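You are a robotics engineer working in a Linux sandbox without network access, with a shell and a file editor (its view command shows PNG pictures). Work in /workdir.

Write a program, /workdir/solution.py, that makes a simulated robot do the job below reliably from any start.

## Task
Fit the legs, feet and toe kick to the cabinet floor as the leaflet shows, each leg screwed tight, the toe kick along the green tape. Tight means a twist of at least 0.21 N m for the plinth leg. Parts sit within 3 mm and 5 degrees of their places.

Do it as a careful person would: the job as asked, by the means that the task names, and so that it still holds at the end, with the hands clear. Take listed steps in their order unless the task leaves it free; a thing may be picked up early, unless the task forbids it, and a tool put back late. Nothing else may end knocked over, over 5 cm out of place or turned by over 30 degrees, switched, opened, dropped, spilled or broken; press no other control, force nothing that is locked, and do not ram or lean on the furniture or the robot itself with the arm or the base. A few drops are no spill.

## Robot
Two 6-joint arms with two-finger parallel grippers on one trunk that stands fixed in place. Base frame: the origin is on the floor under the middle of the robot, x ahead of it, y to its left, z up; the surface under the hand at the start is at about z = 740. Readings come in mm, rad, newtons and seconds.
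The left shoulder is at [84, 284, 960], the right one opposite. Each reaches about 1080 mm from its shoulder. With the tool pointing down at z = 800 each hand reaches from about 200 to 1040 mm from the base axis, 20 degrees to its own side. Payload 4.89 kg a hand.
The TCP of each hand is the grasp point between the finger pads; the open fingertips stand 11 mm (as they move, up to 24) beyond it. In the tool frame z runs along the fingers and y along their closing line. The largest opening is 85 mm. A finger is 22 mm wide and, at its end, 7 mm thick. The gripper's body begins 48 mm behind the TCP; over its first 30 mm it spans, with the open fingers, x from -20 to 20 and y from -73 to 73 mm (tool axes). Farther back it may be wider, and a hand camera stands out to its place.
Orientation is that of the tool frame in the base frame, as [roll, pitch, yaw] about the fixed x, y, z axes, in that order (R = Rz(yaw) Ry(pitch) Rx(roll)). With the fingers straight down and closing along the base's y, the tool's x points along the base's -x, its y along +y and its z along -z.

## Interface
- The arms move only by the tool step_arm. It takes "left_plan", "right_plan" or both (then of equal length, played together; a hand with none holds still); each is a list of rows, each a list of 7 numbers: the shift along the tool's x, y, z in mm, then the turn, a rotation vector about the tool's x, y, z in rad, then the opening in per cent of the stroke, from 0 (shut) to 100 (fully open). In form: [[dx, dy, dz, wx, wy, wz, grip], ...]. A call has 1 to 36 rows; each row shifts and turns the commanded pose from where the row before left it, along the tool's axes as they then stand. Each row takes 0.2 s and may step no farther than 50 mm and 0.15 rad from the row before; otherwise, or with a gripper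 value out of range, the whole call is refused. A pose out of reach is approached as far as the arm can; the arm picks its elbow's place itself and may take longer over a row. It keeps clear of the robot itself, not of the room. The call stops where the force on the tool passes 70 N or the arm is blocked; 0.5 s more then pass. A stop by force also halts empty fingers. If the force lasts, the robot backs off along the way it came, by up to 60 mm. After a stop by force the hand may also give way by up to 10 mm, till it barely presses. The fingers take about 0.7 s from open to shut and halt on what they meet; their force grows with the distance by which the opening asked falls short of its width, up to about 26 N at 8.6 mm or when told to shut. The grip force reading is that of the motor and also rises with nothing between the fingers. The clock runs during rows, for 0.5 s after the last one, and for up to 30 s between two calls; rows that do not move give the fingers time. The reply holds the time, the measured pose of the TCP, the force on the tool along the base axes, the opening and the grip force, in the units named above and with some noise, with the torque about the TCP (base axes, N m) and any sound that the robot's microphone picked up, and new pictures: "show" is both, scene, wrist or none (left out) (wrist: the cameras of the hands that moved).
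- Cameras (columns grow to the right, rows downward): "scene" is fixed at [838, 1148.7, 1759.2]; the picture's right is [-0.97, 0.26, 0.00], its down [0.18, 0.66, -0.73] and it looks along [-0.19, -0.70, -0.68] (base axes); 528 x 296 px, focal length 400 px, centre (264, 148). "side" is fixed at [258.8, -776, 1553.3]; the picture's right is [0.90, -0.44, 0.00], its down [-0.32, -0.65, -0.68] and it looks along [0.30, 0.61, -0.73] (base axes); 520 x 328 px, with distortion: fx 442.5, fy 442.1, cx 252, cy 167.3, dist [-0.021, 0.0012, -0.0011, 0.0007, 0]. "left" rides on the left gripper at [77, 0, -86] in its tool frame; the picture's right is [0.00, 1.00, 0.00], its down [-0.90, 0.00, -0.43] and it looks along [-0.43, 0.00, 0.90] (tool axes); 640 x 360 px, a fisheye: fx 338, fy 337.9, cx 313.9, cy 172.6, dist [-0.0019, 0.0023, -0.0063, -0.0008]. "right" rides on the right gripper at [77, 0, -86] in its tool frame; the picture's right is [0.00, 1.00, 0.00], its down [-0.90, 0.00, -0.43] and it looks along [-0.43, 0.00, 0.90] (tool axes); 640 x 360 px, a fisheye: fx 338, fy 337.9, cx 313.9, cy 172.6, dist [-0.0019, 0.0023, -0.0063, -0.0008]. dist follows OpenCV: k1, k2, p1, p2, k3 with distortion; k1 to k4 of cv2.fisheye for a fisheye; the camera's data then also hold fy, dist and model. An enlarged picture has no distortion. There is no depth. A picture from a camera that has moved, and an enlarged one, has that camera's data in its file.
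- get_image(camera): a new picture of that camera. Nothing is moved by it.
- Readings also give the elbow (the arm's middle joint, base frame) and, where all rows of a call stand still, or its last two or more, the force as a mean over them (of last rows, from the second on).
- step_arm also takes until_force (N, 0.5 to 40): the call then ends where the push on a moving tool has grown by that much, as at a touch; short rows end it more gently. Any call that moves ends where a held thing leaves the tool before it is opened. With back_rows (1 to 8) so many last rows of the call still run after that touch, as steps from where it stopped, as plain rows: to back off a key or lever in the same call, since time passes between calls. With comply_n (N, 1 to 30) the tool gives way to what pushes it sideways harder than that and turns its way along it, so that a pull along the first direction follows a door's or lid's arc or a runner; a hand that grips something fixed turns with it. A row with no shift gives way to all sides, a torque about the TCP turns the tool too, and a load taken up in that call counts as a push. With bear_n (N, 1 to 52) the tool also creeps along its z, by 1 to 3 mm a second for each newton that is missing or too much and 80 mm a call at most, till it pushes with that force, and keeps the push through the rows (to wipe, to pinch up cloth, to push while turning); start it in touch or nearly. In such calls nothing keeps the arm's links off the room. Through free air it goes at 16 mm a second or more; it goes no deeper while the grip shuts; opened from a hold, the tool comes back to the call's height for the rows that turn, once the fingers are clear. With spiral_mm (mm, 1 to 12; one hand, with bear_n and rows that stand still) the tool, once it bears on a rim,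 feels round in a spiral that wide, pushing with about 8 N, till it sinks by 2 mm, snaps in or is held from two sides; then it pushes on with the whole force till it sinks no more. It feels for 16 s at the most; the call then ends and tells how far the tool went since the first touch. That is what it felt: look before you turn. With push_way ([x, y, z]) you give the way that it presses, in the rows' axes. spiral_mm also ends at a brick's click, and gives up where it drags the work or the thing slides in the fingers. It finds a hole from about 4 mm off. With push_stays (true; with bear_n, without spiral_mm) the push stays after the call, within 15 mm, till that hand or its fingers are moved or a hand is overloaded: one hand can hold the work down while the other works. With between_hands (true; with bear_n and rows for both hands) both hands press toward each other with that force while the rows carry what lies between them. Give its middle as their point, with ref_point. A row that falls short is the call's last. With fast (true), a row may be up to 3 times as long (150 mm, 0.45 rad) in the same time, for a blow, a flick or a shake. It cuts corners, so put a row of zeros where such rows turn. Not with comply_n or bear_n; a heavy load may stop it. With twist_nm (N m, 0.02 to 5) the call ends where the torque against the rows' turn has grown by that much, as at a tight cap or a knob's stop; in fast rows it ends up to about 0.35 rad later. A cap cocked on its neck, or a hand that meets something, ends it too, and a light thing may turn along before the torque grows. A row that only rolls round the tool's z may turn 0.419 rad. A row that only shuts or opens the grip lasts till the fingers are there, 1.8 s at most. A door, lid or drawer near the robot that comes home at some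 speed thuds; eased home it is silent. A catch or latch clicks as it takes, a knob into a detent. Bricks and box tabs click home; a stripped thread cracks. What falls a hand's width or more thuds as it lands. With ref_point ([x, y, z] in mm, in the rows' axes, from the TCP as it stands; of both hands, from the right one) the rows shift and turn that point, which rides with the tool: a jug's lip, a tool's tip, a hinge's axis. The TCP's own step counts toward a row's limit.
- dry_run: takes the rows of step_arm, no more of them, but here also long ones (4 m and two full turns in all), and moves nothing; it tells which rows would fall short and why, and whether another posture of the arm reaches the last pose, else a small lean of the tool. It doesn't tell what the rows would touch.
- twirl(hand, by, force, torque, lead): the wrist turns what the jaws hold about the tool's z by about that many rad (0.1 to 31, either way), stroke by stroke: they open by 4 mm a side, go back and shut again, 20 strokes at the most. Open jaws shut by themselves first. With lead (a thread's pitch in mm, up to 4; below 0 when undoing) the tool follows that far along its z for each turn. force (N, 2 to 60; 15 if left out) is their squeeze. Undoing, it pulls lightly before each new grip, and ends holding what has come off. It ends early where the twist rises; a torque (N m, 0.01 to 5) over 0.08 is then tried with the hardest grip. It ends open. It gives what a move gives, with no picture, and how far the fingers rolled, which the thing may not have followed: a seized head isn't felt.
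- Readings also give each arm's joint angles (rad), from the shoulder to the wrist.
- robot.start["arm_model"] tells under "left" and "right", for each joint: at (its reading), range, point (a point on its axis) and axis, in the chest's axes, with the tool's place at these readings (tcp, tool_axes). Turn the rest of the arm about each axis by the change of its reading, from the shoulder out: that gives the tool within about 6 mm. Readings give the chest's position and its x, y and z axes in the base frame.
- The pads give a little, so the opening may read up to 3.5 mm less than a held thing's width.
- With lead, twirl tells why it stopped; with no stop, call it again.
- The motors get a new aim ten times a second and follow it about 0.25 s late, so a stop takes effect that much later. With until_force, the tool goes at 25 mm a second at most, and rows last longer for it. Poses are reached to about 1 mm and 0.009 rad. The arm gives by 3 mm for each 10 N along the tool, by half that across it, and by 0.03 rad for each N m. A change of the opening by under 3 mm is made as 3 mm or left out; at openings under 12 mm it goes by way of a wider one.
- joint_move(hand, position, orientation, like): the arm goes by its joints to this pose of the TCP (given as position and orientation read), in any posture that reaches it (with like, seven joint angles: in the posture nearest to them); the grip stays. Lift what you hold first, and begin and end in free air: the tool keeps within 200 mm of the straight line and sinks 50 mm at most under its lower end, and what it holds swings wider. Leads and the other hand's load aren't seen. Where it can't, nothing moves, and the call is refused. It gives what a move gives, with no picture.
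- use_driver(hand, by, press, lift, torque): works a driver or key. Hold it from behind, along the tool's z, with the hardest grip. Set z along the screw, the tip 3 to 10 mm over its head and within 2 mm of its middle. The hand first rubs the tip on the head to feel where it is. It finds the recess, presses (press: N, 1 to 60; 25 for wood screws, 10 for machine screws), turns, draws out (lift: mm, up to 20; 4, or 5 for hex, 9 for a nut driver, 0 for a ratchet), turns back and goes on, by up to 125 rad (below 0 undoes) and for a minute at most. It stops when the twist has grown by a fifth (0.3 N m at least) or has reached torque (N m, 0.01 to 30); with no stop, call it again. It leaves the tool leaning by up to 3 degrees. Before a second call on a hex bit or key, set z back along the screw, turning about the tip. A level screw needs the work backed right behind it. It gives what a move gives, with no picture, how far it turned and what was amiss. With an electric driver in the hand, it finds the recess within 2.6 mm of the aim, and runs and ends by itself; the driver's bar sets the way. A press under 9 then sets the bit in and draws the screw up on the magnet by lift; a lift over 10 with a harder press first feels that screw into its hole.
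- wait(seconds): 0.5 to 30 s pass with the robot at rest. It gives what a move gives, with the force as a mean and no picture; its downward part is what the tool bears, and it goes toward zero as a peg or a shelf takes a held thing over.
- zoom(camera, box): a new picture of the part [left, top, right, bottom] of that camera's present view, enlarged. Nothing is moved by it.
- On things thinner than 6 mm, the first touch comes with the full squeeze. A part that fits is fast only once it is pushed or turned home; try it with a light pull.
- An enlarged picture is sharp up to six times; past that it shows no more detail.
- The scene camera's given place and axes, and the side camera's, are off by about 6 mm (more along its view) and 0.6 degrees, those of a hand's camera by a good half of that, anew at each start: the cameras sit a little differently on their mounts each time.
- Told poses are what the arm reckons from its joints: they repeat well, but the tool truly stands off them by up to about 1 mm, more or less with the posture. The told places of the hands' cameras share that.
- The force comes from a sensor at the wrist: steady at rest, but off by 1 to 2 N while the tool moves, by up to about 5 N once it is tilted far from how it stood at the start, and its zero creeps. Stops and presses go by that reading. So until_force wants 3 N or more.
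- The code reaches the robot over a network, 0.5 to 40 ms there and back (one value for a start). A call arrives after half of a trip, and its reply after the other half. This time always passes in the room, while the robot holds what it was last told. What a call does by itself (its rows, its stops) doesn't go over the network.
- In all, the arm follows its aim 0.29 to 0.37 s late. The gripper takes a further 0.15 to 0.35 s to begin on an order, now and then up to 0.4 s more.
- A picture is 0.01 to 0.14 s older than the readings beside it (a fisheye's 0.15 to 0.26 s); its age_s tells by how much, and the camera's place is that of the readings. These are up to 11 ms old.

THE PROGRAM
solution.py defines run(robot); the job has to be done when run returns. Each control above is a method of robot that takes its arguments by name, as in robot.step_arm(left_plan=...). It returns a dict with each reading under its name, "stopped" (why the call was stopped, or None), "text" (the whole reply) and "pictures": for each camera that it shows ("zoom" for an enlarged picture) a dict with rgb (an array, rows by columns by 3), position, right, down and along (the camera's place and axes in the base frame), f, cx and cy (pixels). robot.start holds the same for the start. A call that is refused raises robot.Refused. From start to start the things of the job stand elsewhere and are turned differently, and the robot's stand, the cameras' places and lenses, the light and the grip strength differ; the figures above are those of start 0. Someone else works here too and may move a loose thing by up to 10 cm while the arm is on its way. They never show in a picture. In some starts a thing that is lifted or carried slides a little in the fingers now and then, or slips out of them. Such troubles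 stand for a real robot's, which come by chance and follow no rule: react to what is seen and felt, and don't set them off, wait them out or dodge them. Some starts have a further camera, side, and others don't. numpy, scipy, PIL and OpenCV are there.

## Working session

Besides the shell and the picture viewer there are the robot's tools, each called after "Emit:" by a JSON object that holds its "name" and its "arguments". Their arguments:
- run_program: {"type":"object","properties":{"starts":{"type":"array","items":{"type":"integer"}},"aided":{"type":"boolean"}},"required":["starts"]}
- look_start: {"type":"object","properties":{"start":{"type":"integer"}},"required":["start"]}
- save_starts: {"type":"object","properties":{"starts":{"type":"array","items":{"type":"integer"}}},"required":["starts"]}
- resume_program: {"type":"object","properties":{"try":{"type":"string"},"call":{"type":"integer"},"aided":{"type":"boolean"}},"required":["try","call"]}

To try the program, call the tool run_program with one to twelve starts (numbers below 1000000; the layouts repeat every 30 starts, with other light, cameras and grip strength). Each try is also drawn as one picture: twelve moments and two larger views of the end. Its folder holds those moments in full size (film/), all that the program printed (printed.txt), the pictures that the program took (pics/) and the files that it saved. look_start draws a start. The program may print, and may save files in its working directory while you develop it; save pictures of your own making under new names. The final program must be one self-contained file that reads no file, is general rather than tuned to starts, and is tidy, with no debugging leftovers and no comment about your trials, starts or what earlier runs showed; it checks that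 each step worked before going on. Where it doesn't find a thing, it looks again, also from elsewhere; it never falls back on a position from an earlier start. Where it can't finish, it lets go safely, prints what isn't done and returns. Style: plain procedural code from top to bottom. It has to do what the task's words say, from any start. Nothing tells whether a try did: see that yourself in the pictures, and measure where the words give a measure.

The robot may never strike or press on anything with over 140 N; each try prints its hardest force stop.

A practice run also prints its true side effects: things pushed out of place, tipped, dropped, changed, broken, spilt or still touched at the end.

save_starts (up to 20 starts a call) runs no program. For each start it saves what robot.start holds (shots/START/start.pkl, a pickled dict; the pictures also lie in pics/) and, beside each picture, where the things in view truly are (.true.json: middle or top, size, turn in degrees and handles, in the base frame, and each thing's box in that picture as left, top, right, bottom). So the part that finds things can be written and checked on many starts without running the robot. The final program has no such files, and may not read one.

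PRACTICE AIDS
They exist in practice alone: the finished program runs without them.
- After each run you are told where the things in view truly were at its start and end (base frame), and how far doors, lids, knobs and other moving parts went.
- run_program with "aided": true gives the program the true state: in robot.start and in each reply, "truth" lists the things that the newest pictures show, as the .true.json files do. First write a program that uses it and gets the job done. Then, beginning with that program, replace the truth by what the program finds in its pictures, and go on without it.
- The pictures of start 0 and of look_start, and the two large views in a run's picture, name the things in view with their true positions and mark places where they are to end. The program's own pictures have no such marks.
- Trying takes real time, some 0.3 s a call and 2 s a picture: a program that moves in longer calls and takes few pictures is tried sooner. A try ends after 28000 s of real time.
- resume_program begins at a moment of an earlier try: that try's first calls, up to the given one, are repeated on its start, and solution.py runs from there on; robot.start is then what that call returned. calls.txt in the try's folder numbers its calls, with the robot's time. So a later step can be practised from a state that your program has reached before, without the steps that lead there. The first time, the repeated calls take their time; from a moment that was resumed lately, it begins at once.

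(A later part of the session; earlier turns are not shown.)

Emit:
{"name": "run_program", "arguments": {"starts": [1008,1009,1010,1011,1012,1013], "aided": true}}

```text
start 1008: the program ran to its end; ended at 2041 s after 642 calls; force stops 0; side effects: none; picture: runs/031_start1008/film.png
truly, at the start (base frame, mm): leg socket middle [480.0, 248.0, 753.0], turned -5.0 degrees; glide foot middle [777.0, -117.0, 757.0], turned -136.0 degrees; leg socket middle [328.0, 251.0, 753.0], turned 24.0 degrees; glide foot middle [440.0, -198.0, 757.0], turned -55.0 degrees; leg socket middle [582.0, 168.0, 753.0], turned 27.0 degrees; glide foot middle [741.0, -252.0, 757.0], turned -174.0 degrees; leg socket middle [639.0, 424.0, 753.0], turned -87.0 degrees; glide foot middle [812.0, -447.0, 757.0], turned -59.0 degrees; toe kick hanger middle [579.0, -396.0, 748.0], turned 5.0 degrees; toe kick hanger middle [473.0, -360.0, 748.0], turned -106.0 degrees; toe kick board middle [640.0, -511.0, 794.0], turned 180.0 degrees; plinth leg middle [871.0, 267.0, 756.0], turned 22.0 degrees; plinth leg middle [755.0, 96.0, 756.0], turned 58.0 degrees; plinth leg middle [491.0, 152.0, 756.0], turned 174.0 degrees; plinth leg middle [586.0, 287.0, 756.0], turned 110.0 degrees
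truly, at the end (base frame, mm): leg socket middle [528.0, 45.0, 771.0], turned 89.0 degrees; glide foot middle [652.0, -205.0, 846.0], turned 104.0 degrees; leg socket middle [652.0, -205.0, 771.0], turned 90.0 degrees; glide foot middle [528.0, 45.0, 846.0], turned -25.0 degrees; leg socket middle [528.0, -205.0, 771.0], turned 90.0 degrees; glide foot middle [652.0, 45.0, 846.0], turned 105.0 degrees; leg socket middle [652.0, 45.0, 771.0], turned -90.0 degrees; glide foot middle [528.0, -205.0, 846.0], turned 131.0 degrees; toe kick hanger middle [663.0, -205.0, 793.0], turned -90.0 degrees; toe kick hanger middle [663.0, 45.0, 793.0], turned -90.0 degrees; toe kick board middle [696.0, -80.0, 808.0], turned -90.0 degrees; plinth leg middle [652.0, 45.0, 806.0], turned 106.0 degrees; plinth leg middle [528.0, 45.0, 806.0], turned 124.0 degrees; plinth leg middle [528.0, -205.0, 806.0], turned 94.0 degrees; plinth leg middle [652.0, -205.0, 806.0], turned 89.0 degrees
Setback: a hanger has left its place.
All parts are fitted, and the legs are tight.
real 2105 cpu 227 MB 394

start 1009: the program ran to its end; ended at 2129 s after 702 calls; force stops 0; side effects: none; picture: runs/031_start1009/film.png
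truly, at the start (base frame, mm): leg socket middle [585.0, 232.0, 753.0], turned -112.0 degrees; glide foot middle [729.0, -186.0, 757.0], turned 45.0 degrees; leg socket middle [771.0, 66.0, 753.0], turned 49.0 degrees; glide foot middle [517.0, -293.0, 757.0], turned 76.0 degrees; leg socket middle [358.0, 262.0, 753.0], turned -65.0 degrees; glide foot middle [631.0, -283.0, 757.0], turned 91.0 degrees; leg socket middle [854.0, 363.0, 753.0], turned -162.0 degrees; glide foot middle [490.0, -432.0, 757.0], turned 165.0 degrees; toe kick hanger middle [855.0, -427.0, 748.0], turned -5.0 degrees; toe kick hanger middle [598.0, -643.0, 748.0], turned -126.0 degrees; toe kick board middle [640.0, -511.0, 794.0], turned 180.0 degrees; plinth leg middle [369.0, -70.0, 756.0], turned 121.0 degrees; plinth leg middle [862.0, 262.0, 756.0], turned 32.0 degrees; plinth leg middle [910.0, 119.0, 756.0], turned 136.0 degrees; plinth leg middle [644.0, 406.0, 756.0], turned 152.0 degrees
truly, at the end (base frame, mm): leg socket middle [528.0, 45.0, 771.0], turned -91.0 degrees; glide foot middle [529.0, 45.0, 846.0], turned 26.0 degrees; leg socket middle [651.0, 45.0, 771.0], turned 90.0 degrees; glide foot middle [652.0, -205.0, 846.0], turned -34.0 degrees; leg socket middle [528.0, -206.0, 771.0], turned 90.0 degrees; glide foot middle [652.0, 45.0, 846.0], turned -169.0 degrees; leg socket middle [652.0, -205.0, 771.0], turned 90.0 degrees; glide foot middle [528.0, -205.0, 846.0], turned 65.0 degrees; toe kick hanger middle [663.0, -204.0, 793.0], turned -91.0 degrees; toe kick hanger middle [662.0, 45.0, 793.0], turned -88.0 degrees; toe kick board middle [696.0, -79.0, 808.0], turned -90.0 degrees; plinth leg middle [652.0, -205.0, 806.0], turned 84.0 degrees;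 plinth leg middle [528.0, -205.0, 806.0], turned 80.0 degrees; plinth leg middle [528.0, 45.0, 806.0], turned 73.0 degrees; plinth leg middle [652.0, 45.0, 806.0], turned 95.0 degrees
Setback: the socket has been moved.
Setback: a socket was not where it had been.
Setback: a hanger has left its place.
All parts are fitted, and the legs are tight.
real 2243 cpu 232 MB 394

start 1010: the program ran to its end; ended at 2070 s after 626 calls; force stops 0; side effects: none; picture: runs/031_start1010/film.png
truly, at the start (base frame, mm): leg socket middle [550.0, 532.0, 753.0], turned -135.0 degrees; glide foot middle [543.0, -55.0, 757.0], turned -111.0 degrees; leg socket middle [448.0, 392.0, 753.0], turned 174.0 degrees; glide foot middle [954.0, -253.0, 757.0], turned -135.0 degrees; leg socket middle [705.0, 320.0, 753.0], turned -87.0 degrees; glide foot middle [884.0, 60.0, 757.0], turned 15.0 degrees; leg socket middle [678.0, 454.0, 753.0], turned -27.0 degrees; glide foot middle [665.0, -218.0, 757.0], turned -169.0 degrees; toe kick hanger middle [875.0, -78.0, 748.0], turned 12.0 degrees; toe kick hanger middle [466.0, -203.0, 748.0], turned -42.0 degrees; toe kick board middle [687.0, -423.0, 790.0], turned 154.0 degrees; plinth leg middle [497.0, 306.0, 756.0], turned -94.0 degrees; plinth leg middle [616.0, 344.0, 756.0], turned 34.0 degrees; plinth leg middle [880.0, 239.0, 756.0], turned -159.0 degrees; plinth leg middle [792.0, 540.0, 756.0], turned -159.0 degrees
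truly, at the end (base frame, mm): leg socket middle [628.0, -55.0, 771.0], turned -90.0 degrees; glide foot middle [628.0, -55.0, 846.0], turned -132.0 degrees; leg socket middle [752.0, 194.0, 771.0], turned -90.0 degrees; glide foot middle [752.0, 194.0, 846.0], turned -95.0 degrees; leg socket middle [752.0, -55.0, 771.0], turned -90.0 degrees; glide foot middle [628.0, 195.0, 846.0], turned 35.0 degrees; leg socket middle [628.0, 195.0, 771.0], turned 90.0 degrees; glide foot middle [752.0, -55.0, 846.0], turned 60.0 degrees; toe kick hanger middle [763.0, -55.0, 793.0], turned -90.0 degrees; toe kick hanger middle [763.0, 195.0, 793.0], turned -90.0 degrees; toe kick board middle [796.0, 70.0, 808.0], turned -90.0 degrees; plinth leg middle [752.0, -55.0, 806.0], turned 93.0 degrees; plinth leg middle [628.0, 195.0, 806.0], turned 87.0 degrees; plinth leg middle [752.0, 195.0, 806.0], turned 55.0 degrees; plinth leg middle [628.0, -55.0, 806.0], turned 117.0 degrees
Setback: a hanger has left its place.
All parts are fitted, and the legs are tight.
real 2167 cpu 217 MB 395

start 1011: the program ran to its end; ended at 272 s after 91 calls; force stops 0; side effects: none; picture: runs/031_start1011/film.png
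truly, at the start (base frame, mm): leg socket middle [450.0, 393.0, 753.0], turned 140.0 degrees; glide foot middle [548.0, -72.0, 757.0], turned -45.0 degrees; leg socket middle [1022.0, 293.0, 753.0], turned -110.0 degrees; glide foot middle [896.0, -259.0, 758.0], turned 163.0 degrees; leg socket middle [686.0, 308.0, 753.0], turned 176.0 degrees; glide foot middle [920.0, -436.0, 757.0], turned 92.0 degrees; leg socket middle [884.0, 164.0, 753.0], turned -156.0 degrees; glide foot middle [546.0, -285.0, 757.0], turned 118.0 degrees; toe kick hanger middle [875.0, -107.0, 748.0], turned -139.0 degrees; toe kick hanger middle [642.0, -303.0, 748.0], turned 144.0 degrees; toe kick board middle [670.0, -515.0, 790.0], turned -171.0 degrees; plinth leg middle [887.0, 50.0, 756.0], turned -89.0 degrees; plinth leg middle [771.0, 194.0, 756.0], turned -178.0 degrees; plinth leg middle [616.0, 184.0, 756.0], turned -12.0 degrees; plinth leg middle [665.0, 434.0, 756.0], turned 109.0 degrees
truly, at the end (base frame, mm): leg socket middle [450.0, 393.0, 753.0], turned 140.0 degrees; glide foot middle [548.0, -72.0, 757.0], turned -45.0 degrees; leg socket middle [1022.0, 293.0, 753.0], turned -110.0 degrees; glide foot middle [896.0, -259.0, 758.0], turned 163.0 degrees; leg socket middle [698.0, 261.0, 753.0], turned 161.0 degrees; glide foot middle [920.0, -436.0, 757.0], turned 92.0 degrees; leg socket middle [884.0, 164.0, 753.0], turned -156.0 degrees; glide foot middle [546.0, -285.0, 757.0], turned 118.0 degrees; toe kick hanger middle [875.0, -107.0, 748.0], turned -139.0 degrees; toe kick hanger middle [642.0, -303.0, 748.0], turned 144.0 degrees; toe kick board middle [670.0, -515.0, 790.0], turned -171.0 degrees; plinth leg middle [887.0, 50.0, 756.0], turned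 -89.0 degrees; plinth leg middle [771.0, 194.0, 756.0], turned -178.0 degrees; plinth leg middle [616.0, 184.0, 756.0], turned -12.0 degrees; plinth leg middle [665.0, 434.0, 756.0], turned 109.0 degrees; cabinet leg leaflet middle [1045.0, -38.0, 873.0], turned -89.0 degrees
Traceback (most recent call last):
  File "solution.py", line 1559, in g
    try: return f(robot, hand, goal, *a, **k)
                ~^^^^^^^^^^^^^^^^^^^^^^^^^^^^
  File "solution.py", line 798, in travel
    raise Trouble(reply['stopped'])
<run_path>.Trouble: stopped in row 6 (left hand): the held thing left the tool; the commanded pose is now the measured one

During handling of the above exception, another exception occurred:

Traceback (most recent call last):
  File "solution.py", line 1575, in run
    try: _run(Spy(robot))
         ~~~~^^^^^^^^^^^^
  File "solution.py", line 1474, in run
    assemble(robot)
    ~~~~~~~~^^^^^^^
  File "solution.py", line 1463, in assemble
    fit_next(robot, next_kind())
    ~~~~~~~~^^^^^^^^^^^^^^^^^^^^
  File "solution.py", line 1448, in fit_next
    fit_part(robot, parts[0])
    ~~~~~~~~^^^^^^^^^^^^^^^^^
  File "solution.py", line 1522, in g
    try: r = f(*a, **k)
             ~^^^^^^^^^
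  File "solution.py", line 1430, in fit_part
    move_part(robot, part, dict(plan, base=base))
    ~~~~~~~~~^^^^^^^^^^^^^^^^^^^^^^^^^^^^^^^^^^^^
  File "solution.py", line 1305, in move_part
    put_down(robot, part, plan)
    ~~~~~~~~^^^^^^^^^^^^^^^^^^^
  File "solution.py", line 1522, in g
    try: r = f(*a, **k)
             ~^^^^^^^^^
  File "solution.py", line 1284, in put_down
    travel(robot, hand, shift(z=rise + 20) @ plan['end'] @ part['grip'], rest=4)
    ~~~~~~^^^^^^^^^^^^^^^^^^^^^^^^^^^^^^^^^^^^^^^^^^^^^^^^^^^^^^^^^^^^^^^^^^^^^^
  File "solution.py", line 1563, in g
    log('TROUBLE', name, e, f"fail{COUNT['dump']}", 'from', p6(start), 'to', p6(goal), 'at', p6(tool_pose(hand)), now[hand + '_joint angles'], solve_arm(hand, goal, 0)[0].round(2).tolist()); raise
                                                                                                                                               ~~~~~~~~~^^^^^^^^^^^^^^^
TypeError: solve_arm() takes 2 positional arguments but 3 were given
real 459 cpu 103 MB 399

start 1012: the program ran to its end; ended at 2141 s after 680 calls; force stops 0; side effects: none; picture: runs/031_start1012/film.png
truly, at the start (base frame, mm): leg socket middle [513.0, 337.0, 753.0], turned 88.0 degrees; glide foot middle [740.0, -128.0, 757.0], turned -8.0 degrees; leg socket middle [534.0, 470.0, 753.0], turned 89.0 degrees; glide foot middle [559.0, -252.0, 757.0], turned 109.0 degrees; leg socket middle [952.0, 347.0, 753.0], turned -121.0 degrees; glide foot middle [369.0, -144.0, 757.0], turned 18.0 degrees; leg socket middle [583.0, 610.0, 753.0], turned 178.0 degrees; glide foot middle [754.0, 47.0, 757.0], turned -29.0 degrees; toe kick hanger middle [767.0, -65.0, 748.0], turned -97.0 degrees; toe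 kick hanger middle [530.0, -177.0, 748.0], turned -81.0 degrees; toe kick board middle [695.0, -449.0, 790.0], turned 12.0 degrees; plinth leg middle [405.0, 241.0, 756.0], turned -118.0 degrees; plinth leg middle [786.0, 277.0, 756.0], turned 1.0 degrees; plinth leg middle [775.0, 171.0, 756.0], turned 162.0 degrees; plinth leg middle [615.0, 466.0, 756.0], turned 58.0 degrees
truly, at the end (base frame, mm): leg socket middle [652.0, -55.0, 771.0], turned -90.0 degrees; glide foot middle [528.0, 195.0, 846.0], turned -119.0 degrees; leg socket middle [528.0, 195.0, 771.0], turned 89.0 degrees; glide foot middle [652.0, -55.0, 846.0], turned 8.0 degrees; leg socket middle [652.0, 195.0, 771.0], turned 89.0 degrees; glide foot middle [528.0, -55.0, 846.0], turned 128.0 degrees; leg socket middle [528.0, -56.0, 771.0], turned 90.0 degrees; glide foot middle [652.0, 195.0, 846.0], turned -109.0 degrees; toe kick hanger middle [663.0, -55.0, 793.0], turned -90.0 degrees; toe kick hanger middle [663.0, 194.0, 793.0], turned -90.0 degrees; toe kick board middle [696.0, 69.0, 808.0], turned -90.0 degrees; plinth leg middle [652.0, -55.0, 806.0], turned 85.0 degrees; plinth leg middle [652.0, 195.0, 806.0], turned 159.0 degrees; plinth leg middle [528.0, 195.0, 806.0], turned -152.0 degrees; plinth leg middle [528.0, -55.0, 806.0], turned 86.0 degrees
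Setback: the socket has been moved.
Setback: a socket was not where it had been.
Setback: a hanger has left its place.
All parts are fitted, and the legs are tight.
real 2225 cpu 243 MB 393

start 1013: the program ran to its end; ended at 2084 s after 643 calls; force stops 0; side effects: none; picture: runs/031_start1013/film.png
truly, at the start (base frame, mm): leg socket middle [633.0, 391.0, 753.0], turned 100.0 degrees; glide foot middle [625.0, -423.0, 757.0], turned -97.0 degrees; leg socket middle [601.0, 213.0, 753.0], turned -161.0 degrees; glide foot middle [774.0, -289.0, 757.0], turned -158.0 degrees; leg socket middle [481.0, 133.0, 753.0], turned 76.0 degrees; glide foot middle [935.0, -338.0, 757.0], turned -42.0 degrees; leg socket middle [973.0, 296.0, 753.0], turned -170.0 degrees; glide foot middle [440.0, -439.0, 757.0], turned -129.0 degrees; toe kick hanger middle [377.0, -281.0, 748.0], turned 77.0 degrees; toe kick hanger middle [818.0, -145.0, 748.0], turned -20.0 degrees; toe kick board middle [690.0, -511.0, 794.0], turned 180.0 degrees; plinth leg middle [448.0, 17.0, 756.0], turned -23.0 degrees; plinth leg middle [402.0, 321.0, 756.0], turned -18.0 degrees; plinth leg middle [758.0, 124.0, 756.0], turned -25.0 degrees; plinth leg middle [807.0, 406.0, 756.0], turned 86.0 degrees
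truly, at the end (base frame, mm): leg socket middle [702.0, -205.0, 771.0], turned -90.0 degrees; glide foot middle [702.0, -205.0, 846.0], turned -17.0 degrees; leg socket middle [578.0, 45.0, 771.0], turned -91.0 degrees; glide foot middle [578.0, 45.0, 846.0], turned 143.0 degrees; leg socket middle [578.0, -205.0, 771.0], turned -89.0 degrees; glide foot middle [703.0, 45.0, 846.0], turned -22.0 degrees; leg socket middle [702.0, 45.0, 771.0], turned 90.0 degrees; glide foot middle [578.0, -205.0, 846.0], turned -19.0 degrees; toe kick hanger middle [713.0, 45.0, 793.0], turned -90.0 degrees; toe kick hanger middle [714.0, -205.0, 793.0], turned -90.0 degrees; toe kick board middle [746.0, -80.0, 808.0], turned -90.0 degrees; plinth leg middle [702.0, -205.0, 806.0], turned 87.0 degrees; plinth leg middle [578.0, 45.0, 806.0], turned -119.0 degrees; plinth leg middle [578.0, -205.0, 806.0], turned 89.0 degrees; plinth leg middle [702.0, 45.0, 806.0], turned 88.0 degrees
Setback: a hanger has left its place.
All parts are fitted, and the legs are tight.
real 2187 cpu 229 MB 399
```

```bash
cd /workdir && export OMP_NUM_THREADS=1; cat mk.sh; ./mk.sh final; wc solution.py; python3 -m py_compile solution.py && echo ok; awk 'length>125' solution.py | head; grep -n "pickle\|open(" solution.py; wc -l tmp/o1.txt; grep -v "missing {} off \[\]" tmp/o1.txt
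```

```text
#!/bin/bash
# mk.sh [final | STATEFILE]
cd /workdir
if [ "$1" = final ]; then cat dev/[a-z]_*.py > solution.py; exit; fi
cat dev/[a-z]_*.py dev/spy.py > solution.py
if [ -n "$1" ]; then python3 - "$1" >> solution.py <<'P'
import sys,pickle
print('RESUME =',repr(open(sys.argv[1],'rb').read()))
print('ARM_MODEL =',repr(pickle.load(open('shots/0/start.pkl','rb'))['arm_model']))
P
fi
python3 -m py_compile solution.py
 1486  9560 73415 solution.py
ok
59 tmp/o1.txt
```

```bash
cd /workdir && sed -n 1,420p solution.py
```

```text
"""Fits sockets, legs, hangers, toe kick and feet to the cabinet floor, in the leaflet's order.

Lengths are in mm, angles in rad, and a pose is a 4 x 4 matrix in the base frame.
"""
import functools
import itertools
import math

import cv2
import numpy as np
from scipy.spatial.transform import Rotation

DEG = math.pi / 180
TABLE = 740.0
HANDS = ('left', 'right')

now = {}        # the newest readings
arms = {}       # for each hand: link lengths, the opening asked for, what it holds, its calibration
things = []     # all that has been found on the table
setbacks = []   # what has gone wrong since the job last got further


class Trouble(Exception):
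    """A step has not worked."""


def every(kind):
    return [thing for thing in things if thing['kind'] == kind]


def all_but(left_out):
    return [thing for thing in things if thing is not left_out]


def loose_parts():
    return [thing for thing in things if thing['kind'] in PLACES and 'place' not in thing]


# ---------------------------------------------------------------- poses

def shift(x=0.0, y=0.0, z=0.0):
    pose = np.eye(4)
    pose[:3, 3] = x, y, z
    return pose


def turn(x=0.0, y=0.0, z=0.0):
    pose = np.eye(4)
    pose[:3, :3] = cv2.Rodrigues(np.array([x, y, z], float))[0]
    return pose


def inverse(pose):
    back = np.eye(4)
    back[:3, :3] = pose[:3, :3].T
    back[:3, 3] = -pose[:3, :3].T @ pose[:3, 3]
    return back


def carry(pose, points):
    return np.asarray(points, float) @ pose[:3, :3].T + pose[:3, 3]


def turn_between(one, other):
    return Rotation.from_matrix(one[:3, :3].T @ other[:3, :3]).as_rotvec()


def norm(vectors):
    return np.sqrt(np.sum(np.square(vectors), axis=-1))


def tilt(pose):
    """Degrees between the pose's z axis and the vertical."""
    return np.arccos(pose[..., 2, 2].clip(-1, 1)) / DEG


def bearing(vector):
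    return math.atan2(vector[1], vector[0])


def wrap(angle, period=2 * math.pi):
    return (angle + period / 2) % period - period / 2


DOWN = turn(y=math.pi)


# ---------------------------------------------------------------- the arms

CLEAR_OF_ITSELF = (-3, -3, 0, 0.4, 0.57, -3.1), (3, 3, 2.79, 4.3, 2.57, 3.1)   # least and greatest joint angles
PLATE_EDGE = 145, -155   # the top front edge of the plate that bears the arms, as x and z from an arm's base


def note(reply):
    now.update(reply)
    return reply


def tool_pose(hand):
    pose = shift(*now[hand + '_position'] + arms[hand]['correction'])
    pose[:3, :3] = Rotation.from_euler('xyz', now[hand + '_orientation']).as_matrix()
    return pose


def learn_arm(hand):
    model = now['arm_model'][hand]
    point, axis = np.array(model['point']), np.array(model['axis'])
    side, along = axis[1], np.array(model['tool_axes'][2])
    wrist = point[6] + along * ((point[5] - point[6]) @ along)
    arms[hand] = dict(
        base=point[0] + now['chest position'], upper=norm(np.cross(point[3] - point[1], side)),
        fore=norm(np.cross(point[4] - point[3], side)), knuckle=norm(np.cross(wrist - point[4], side)),
        tool=(model['tcp'] - wrist) @ along, offset=(wrist - point[0]) @ side,
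        upper_offset=(point[1] - point[0]) @ side, fore_offset=(point[4] - point[0]) @ side,
        limits=np.array(model['range'])[[0, 1, 3, 4, 5, 6]].T.clip(*CLEAR_OF_ITSELF),
        opening=85.0, load=None, mount=np.eye(4), correction=np.zeros(3))


def solve_arm(hand, pose):
    """Joint angles, the arm's corners from wrist to shoulder, and the angle it has to spare (-1 if out of reach)."""
    arm = arms[hand]
    along = pose[:3, 2]
    wrist = pose[:3, 3] - arm['tool'] * along
    dx, dy = wrist[:2] - arm['base'][:2]
    radius = max(math.hypot(dx, dy), abs(arm['offset']))
    swing = math.atan2(dy, dx) - math.asin(arm['offset'] / radius)
    out = np.array([math.cos(swing), math.sin(swing), 0])
    side = np.array([-out[1], out[0], 0])
    up = np.array([0, 0, 1.0])
    pitch = math.atan2(-along @ out, -along[2])
    lean = math.asin(min(max(along @ side, -1), 1))
    link = out * math.cos(pitch) - up * math.sin(pitch)
    roll = math.atan2(pose[:3, 1] @ -link, pose[:3, 0] @ -link)
    joint = wrist - arm['knuckle'] * link
    far, high = (joint - arm['base']) @ out, joint[2] - arm['base'][2]
    upper, fore = arm['upper'], arm['fore']
    cosine = (far ** 2 + high ** 2 - upper ** 2 - fore ** 2) / (2 * upper * fore)
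    bend = math.acos(min(max(cosine, -1), 1))
    shoulder = math.atan2(far, high) - math.atan2(fore * math.sin(bend), upper + fore * math.cos(bend))
    angles = np.array([swing, shoulder, bend, shoulder + bend - pitch, math.pi / 2 + lean, roll])
    stretch = min(bend / 3.5, (radius - 120) / 900)
    spare = min(stretch, *angles - arm['limits'][0], *arm['limits'][1] - angles) if stretch > 0.02 else -1
    elbow = arm['base'] + upper * (out * math.sin(shoulder) + up * math.cos(shoulder))
    offsets = 0, 0, arm['fore_offset'] - arm['offset'], arm['fore_offset'], arm['upper_offset'], arm['upper_offset']
    return angles, np.array([wrist, joint, joint, elbow, elbow, arm['base']]) + np.outer(offsets, side), spare


def in_reach(hand, pose, spare=0.1):
    return solve_arm(hand, pose)[2] > spare


def way(hand, start, end, step=45.0, turn_step=0.13):
    """Poses along a straight line; the tool turns the way round that the wrist's joints allow."""
    first, last = solve_arm(hand, start)[0], solve_arm(hand, end)[0]

    def between(part):
        swing, shoulder, bend, nod, lean, roll = first + (last - first) * part
        pose = turn(z=swing) @ turn(y=shoulder + bend - nod) @ turn(x=lean - math.pi / 2) @ turn(z=roll) @ DOWN
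        pose[:3, 3] = start[:3, 3] + (end[:3, 3] - start[:3, 3]) * part
        return pose

    turning = 8 * max(norm(turn_between(between(k / 8), between((k + 1) / 8))) for k in range(8))
    count = max(1, math.ceil(norm(end[:3, 3] - start[:3, 3]) / step), math.ceil(turning / turn_step))
    return [between((k + 1) / count) for k in range(count)]


def follow(robot, hand, poses, **options):
    """Runs through the poses; the reply tells if the arm was stopped."""
    for first in range(0, len(poses), 36):
        rows, before = [], tool_pose(hand)
        for pose in poses[first:first + 36]:
            step = [*(inverse(before) @ pose)[:3, 3], *turn_between(before, pose), arms[hand]['opening'] / 0.85]
            rows.append([round(float(value), 5) for value in step])
            before = pose
        reply = note(robot.step_arm(**{hand + '_plan': rows}, **options))
        if reply['stopped']:
            break
    return reply


# ---------------------------------------------------------------- shapes

def line(start, end, pitch=2.0):
    """A straight edge as rows of a point and the edge's direction there."""
    start, length = np.array(start, float), norm(np.subtract(end, start))
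    along = (end - start) / length
    return np.array([[*(start + along * far), *along] for far in np.arange(1.5, length - 1, pitch)]).reshape(-1, 6)


def circle(x, y, z, radius, pitch=2.0):
    angle = np.linspace(0, 2 * math.pi, max(12, int(2 * math.pi * radius / pitch)), endpoint=False)
    cos, sin = np.cos(angle), np.sin(angle)
    return np.stack([x + radius * cos, y + radius * sin, z + 0 * cos, -sin, cos, 0 * cos], 1)


def block(x, y, half_x, half_y, bottom, top, pitch=2.0):
    middle, half = np.array([x, y, (bottom + top) / 2]), np.array([half_x, half_y, (top - bottom) / 2])
    signs = np.array(list(itertools.product((-1, 1), repeat=3)))
    edges = [line(middle + half * sign, middle + half * (sign + 2 * axis), pitch)
             for sign in signs for axis in np.eye(3) if sign @ axis < 0 and half @ axis > 3]
    return dict(middle=middle, half=half, edges=np.vstack(edges), hull=middle + half * signs, walls=[])


def rack(half_x, half_y, top, hole_x, hole_y, radius):
    """A block with four holes."""
    solid = block(0, 0, half_x, half_y, 0, top, 4)
    rims = [circle(x, y, top, radius, 3.5) for x in (-hole_x, hole_x) for y in (-hole_y, hole_y)]
    return dict(solid, edges=np.vstack([solid['edges'], *rims]), holes=(hole_x, hole_y, radius))


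def lathe(x, y, profile, smooth=()):
    """An upright turned body from its convex (radius, height) profile, anticlockwise; smooth corners show no edge."""
    corner = np.array(profile, float)
    side = np.roll(corner, -1, 0) - corner
    real = (corner[:, 0] > 0) | (side[:, 0] != 0)
    normal = side[real, ::-1] * (1, -1) / norm(side[real])[:, None]
    return dict(middle=np.array([x, y, 0.0]), normal=normal, level=(normal * corner[real]).sum(1),
                edges=np.vstack([circle(x, y, z, r) for k, (r, z) in enumerate(profile) if r > 0 and k not in smooth]),
                hull=np.vstack([circle(x, y, z, r, 8)[:, :3] for r, z in profile if r > 0]),
                walls=[(r, z, z + dz) for (r, z), (dr, dz) in zip(corner, side) if dr == 0 and dz > 0])


def easel(columns, rows, lean, depth):
    """A leaning card with the lines between its panels, and the room behind it."""
    up = np.array([math.cos(lean), 0, math.sin(lean)])
    wide, high = np.array([0, columns[-1], 0]), up * rows[-1]
    edges = [line(up * rows[0] + (0, y, 0), up * rows[-2] + (0, y, 0), 8) for y in columns]
    edges += [line(up * row - wide, up * row + wide, 6) for row in rows]
    hull = [corner + side for corner in (0 * up, high, (depth, 0, 0)) for side in (-wide, wide)]
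    return dict(block(depth / 2, 0, depth / 2, wide[1], 0, high[2]), edges=np.vstack(edges), hull=np.array(hull),
                slope=np.array([-up[2], 0, up[0]]))


def shape(solids, marks=()):
    hull = np.vstack([solid['hull'] for solid in solids])
    return dict(solids=solids, edges=np.vstack([solid['edges'] for solid in solids] + list(marks)), hull=hull,
                middle=(hull.max(0) + hull.min(0)) / 2, half=(hull.max(0) - hull.min(0)) / 2)


def distance(kind, points):
    """From points in the shape's own frame to its surface, below 0 inside."""
    nearest = np.full(points.shape[:-1], 1e4)
    for solid in SHAPES[kind]['solids']:
        x, y, z = (points[..., k] - solid['middle'][k] for k in range(3))
        if 'half' in solid:
            x, y, z = abs(x) - solid['half'][0], abs(y) - solid['half'][1], abs(z) - solid['half'][2]
            far = np.sqrt(np.maximum(x, 0) ** 2 + np.maximum(y, 0) ** 2 + np.maximum(z, 0) ** 2)
            far += np.minimum(np.maximum(np.maximum(x, y), z), 0)
        else:
            far = (np.stack([np.sqrt(x * x + y * y), z], -1) @ solid['normal'].T - solid['level']).max(-1)
        if 'holes' in solid:
            far = np.maximum(far, solid['holes'][2] - norm(abs(points[..., :2]) - solid['holes'][:2]))
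        if 'slope' in solid:
            far = np.maximum(far, points @ solid['slope'])
        nearest = np.minimum(nearest, far)
    return nearest


def gap(points, radii, others, most=30.0):
    """The least room between some balls and the given things."""
    radii = np.broadcast_to(radii, len(points))
    for thing in others:
        local, form = carry(inverse(thing['pose']), points), SHAPES[thing['kind']]
        near = (abs(local - form['middle']) - form['half']).max(1) - radii < most
        if near.any():
            most = min(most, (distance(thing['kind'], local[near]) - radii[near]).min())
    return most


def middle(kind, pose):
    return carry(pose, SHAPES[kind]['middle'])


def corners(kind, pose):
    return carry(pose, SHAPES[kind]['hull'])


def strayed(kind, pose, other):
    return norm(corners(kind, pose) - corners(kind, other)).max()


@functools.lru_cache(None)
def core(kind):
    """Points spread through the body of a shape."""
    form = SHAPES[kind]
    points = form['middle'] + form['half'] * np.random.default_rng(0).uniform(-1, 1, (4000, 3))
    return points[distance(kind, points) < -0.8][:200]


def resting(kind, attitude):
    """The pose in which a thing so turned rests on the plane z = 0, with its middle over the origin."""
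    return shift(*-middle(kind, attitude)[:2], -corners(kind, attitude)[:, 2].min()) @ attitude


def visible_edges(kind, camera, hidden=None):
    """The edges and outlines that are seen from a point in the shape's own frame."""
    edges = [SHAPES[kind]['edges']]
    for solid in SHAPES[kind]['solids']:
        x, y, _ = solid['middle']
        away, toward = math.hypot(camera[0] - x, camera[1] - y), math.atan2(camera[1] - y, camera[0] - x)
        for (radius, low, high), side in itertools.product(solid['walls'], (-1, 1)):
            if away > radius:
                angle = toward + side * math.acos(radius / away)
                spot = x + radius * math.cos(angle), y + radius * math.sin(angle)
                edges.append(line((*spot, low), (*spot, high), 1.5))
    edges = np.vstack(edges)
    rays = (camera - edges[:, :3]) / norm(camera - edges[:, :3])[:, None]
    seen = (distance(kind, edges[:, :3] + 0.6 * rays) > -0.02) & (abs((rays * edges[:, 3:]).sum(1)) < 0.96)
    edges, rays = edges[seen], rays[seen]
    sight = edges[:, None, :3] + rays[:, None] * (np.arange(1, 22) ** 1.45 + 0.5)[:, None]
    seen = distance(kind, sight).min(1) > -0.05
    for other, pose in hidden or ():
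        seen &= distance(other, carry(pose, sight)).min(1) > -0.5
    return edges[seen]


# ---------------------------------------------------------------- the kit

FLOOR_TOP = 18.0
STUDS = [(x, y) for x in (62.6, -61.4) for y in (-125, 125)]   # the tape runs along the floor's +x edge
SIDES = list(itertools.product((-1, 1), repeat=2))

SHAPES = dict(
    floor=shape([block(0, 0, 124.5, 180, 0, 18, 4), block(0, 186, 13, 18, 0, 24, 12), block(0, -186, 13, 18, 0, 24, 12)]
                + [lathe(x, y + dy, [(0, 18), (3.5, 18), (3.5, 30), (1.8, 34), (0, 34)])
                   for x, y in STUDS for dy in (-28, 28)]
                + [lathe(x, y, [(0, 18), (4, 18), (4, 29), (2.8, 31), (0, 31)]) for x, y in STUDS],
                [line((101, -180, 18), (101, 180, 18), 4)]),
    leg_rack=shape([rack(67.5, 79.5, 14, 37.5, 47.5, 17.2)]),
    foot_rack=shape([rack(72.5, 72.5, 26, 42.5, 42.5, 11)]),
    stand=shape([block(0, 0, 80.5, 24, 0, 4, 3)] + [block(70.5 * x, 15.7 * y, 8.3, 8.3, 4, 21.5, 3) for x, y in SIDES]),
    leaflet=shape([easel((-210, -200.5, -100.5, 0, 100.5, 200.5, 210), (6, 144.5, 275.5, 308), 60 * DEG, 197)]),
    wall=shape([block(200, 0, 200, 900, 0, 900, 12)]),
    socket=shape([block(0, 0, 35.9, 22.9, 0, 5),
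                  lathe(0, 0, [(16.6, 5), (21.3, 5), (21.3, 27), (18.7, 27), (16.6, 24.5)])],
                 [circle(x, 0, 5, r) for x, r in ((-28, 4.3), (0, 5), (28, 4.3))]),
    leg=shape([lathe(0, 0, [(4.2, 0), (14.7, 0), (16, 1.3), (16, 63), (4.2, 63)], (3, 4)),
               lathe(0, 0, [(10.5, 62), (16, 62), (16, 86), (12.4, 86), (10.5, 84)], (0, 1))],
              [circle(0, 0, z, 16, 3) for z in (12, 62)]),
    hanger=shape([lathe(0, 0, [(16.6, 3), (19, 0), (21.3, 0), (21.3, 16), (16.6, 16)]),
                  lathe(34, 0, [(4.7, 0), (9.3, 0), (9.3, 16), (7.7, 16), (4.7, 12.5)]), block(23, 0, 3, 5, 0, 15)]),
    foot=shape([lathe(0, 0, [(0, 0), (8.4, 0), (9.9, 2), (9.9, 20), (0, 20)]),
                lathe(0, 0, [(0, 20), (25, 20), (25, 31.5), (23, 33.5), (0, 33.5)])], [circle(0, 0, 33.8, 17.1, 1.3)]),
    board=shape([block(0, 0, 6.4, 180, 0, 100, 4)]
                + [solid for y in (-125, 125) for solid in (
                    block(-7.5, y, 1.5, 12, 43, 74, 3), block(-15.5, y, 9, 6.8, 43.5, 53.5),
                    lathe(-19.5, y, [(0, 27.5), (1.5, 27.5), (4, 33), (4, 43.5), (0, 43.5)]))]))

# The ways in which a thing comes to rest: its attitude, and the turn about the vertical after which it looks the same.
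UPRIGHT, OVERTURNED = np.eye(4), turn(x=math.pi)
RESTS = dict(
    leg_rack=[(UPRIGHT, 180)], foot_rack=[(UPRIGHT, 90)], stand=[(UPRIGHT, 180)],
    leaflet=[(turn(z=-45 * DEG), 90)], board=[(UPRIGHT, 360)],
    socket=[(UPRIGHT, 180), (turn(x=94 * DEG), 360), (turn(y=124 * DEG), 360), (OVERTURNED, 180)],
    leg=[(UPRIGHT, 1), (turn(y=90 * DEG), 180)],
    hanger=[(UPRIGHT, 360), (turn(x=90 * DEG) @ turn(z=-20.7 * DEG), 360)],
    foot=[(UPRIGHT, 1), (turn(y=52 * DEG), 360), (OVERTURNED, 1)])

ROUND = 'leg', 'foot'   # their turn about their own axis makes no difference

# Half turns that leave a thing's outline nearly as it is.
FLIPS = dict(leg=shift(z=86) @ OVERTURNED, hanger=shift(z=16) @ OVERTURNED, board=turn(z=math.pi))

# How many there are of each, with its least and greatest brightness and redness against the table's.
KIT = dict(leg_rack=(1, 0.4, 1, 1.04, 1.4), foot_rack=(1, 0.4, 1, 1.04, 1.4), leaflet=(1, 0.6, 1.4, 0.8, 1.04),
           board=(1, 0.7, 1.5, 0.8, 1.04), socket=(4, 0.35, 0.95, 0.8, 1.05), hanger=(2, 0.3, 1, 1.2, 3),
           leg=(4, 0.1, 0.52, 0.8, 1.1), foot=(4, 0.45, 1.4, 0.8, 1.06), stand=(1, 0.3, 1, 0.97, 1.4))

# The ways to hold each part: its width between the pads, the frame whose z axis lies between them, the turns (degrees)
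# of the closing line about that axis, the stretch of it where the pads can bear, the heights at which the tool's axis may
# cross it, and how far the fingertips may reach past that point.
HOLDS = dict(
    socket=[(42.6, UPRIGHT, range(0, 360, 10), (6, 27), (19,), (12, 9, 6.5, 5)),
            (45.8, UPRIGHT, (0, 180), (0, 5), (2.5,), (14, 9)), (71.8, UPRIGHT, (90, 270), (0, 5), (2.5,), (14, 9))],
    leg=[(32, UPRIGHT, range(0, 360, 5), (2, 86), (62, 43, 74, 24, 12), (8, 4, 0))],
    hanger=[(42.6, UPRIGHT, range(0, 360, 10), (0, 16), (14, 2), (11.5, 9, 7, 5)),
            (16, shift(z=8) @ turn(x=90 * DEG), (0, 180), (-2, 3), (0,), (4,))],
    board=[(12.8, UPRIGHT, (90, 270), (0, 100), (72,), (20, 10))],
    foot=[(50, UPRIGHT, range(0, 360, 10), (20, 31.5), (26, 31, 20), (10, 6, 4))])

# For each part, in the leaflet's order: the height of its place over the floor's top, how deep it slides in, and what onto.
PLACES = dict(socket=(0, 16, 'floor'), leg=(5, 17, 'socket'), hanger=(27, 64, 'leg'), board=(0, 16, 'floor'),
              foot=(71, 20, 'leg'))
LOCKED_BY = dict(socket='leg', leg='leg', hanger='board')
THREAD = 5.0   # how far a leg sinks as it is screwed on

# ---------------------------------------------------------------- pictures

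CAMERA = shift(76.8, 0, -86) @ turn(y=-25.47 * DEG) @ turn(z=90 * DEG)


def finger_tip(opening):
    """How far the fingertips stand beyond the TCP."""
    return math.sqrt(57.15 ** 2 - (opening / 2 - 5) ** 2) - 32.8


def develop(picture, hand, tool, opening):
    image = cv2.GaussianBlur(picture['rgb'].astype(np.float32), (0, 0), 0.8)
    image = np.sqrt(image / np.percentile(image[::8, ::8], 75, axis=(0, 1)).clip(1).astype(np.float32))
    view = dict(image=image, hand=hand, tool=tool, f=picture['f'],
                centre=np.array([picture['cx'], picture['cy']]) - 0.5, free=np.zeros(image.shape[:2], np.uint8))
    view['free'][4:-4, 4:-4] = 1
    inner, tip = opening / 2 - 0.7, finger_tip(opening) + 1
    for side in (-1, 1):
        for half, thick, back, front in ((12, 15, 40, 0), (20, 35, 70, 38)):
            box = itertools.product((-half, half), (side * inner, side * (inner + thick)), (tip - back, tip - front))
            blot(view['free'], view, carry(tool, list(box)))
    return view


def eye(view):
    return view['tool'] @ CAMERA @ arms[view['hand']]['mount']


def project(view, points):
    seen = carry(inverse(eye(view)), points)
    return seen[..., :2] / seen[..., 2:].clip(1) * view['f'] + view['centre']


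def blot(mask, view, points):
```

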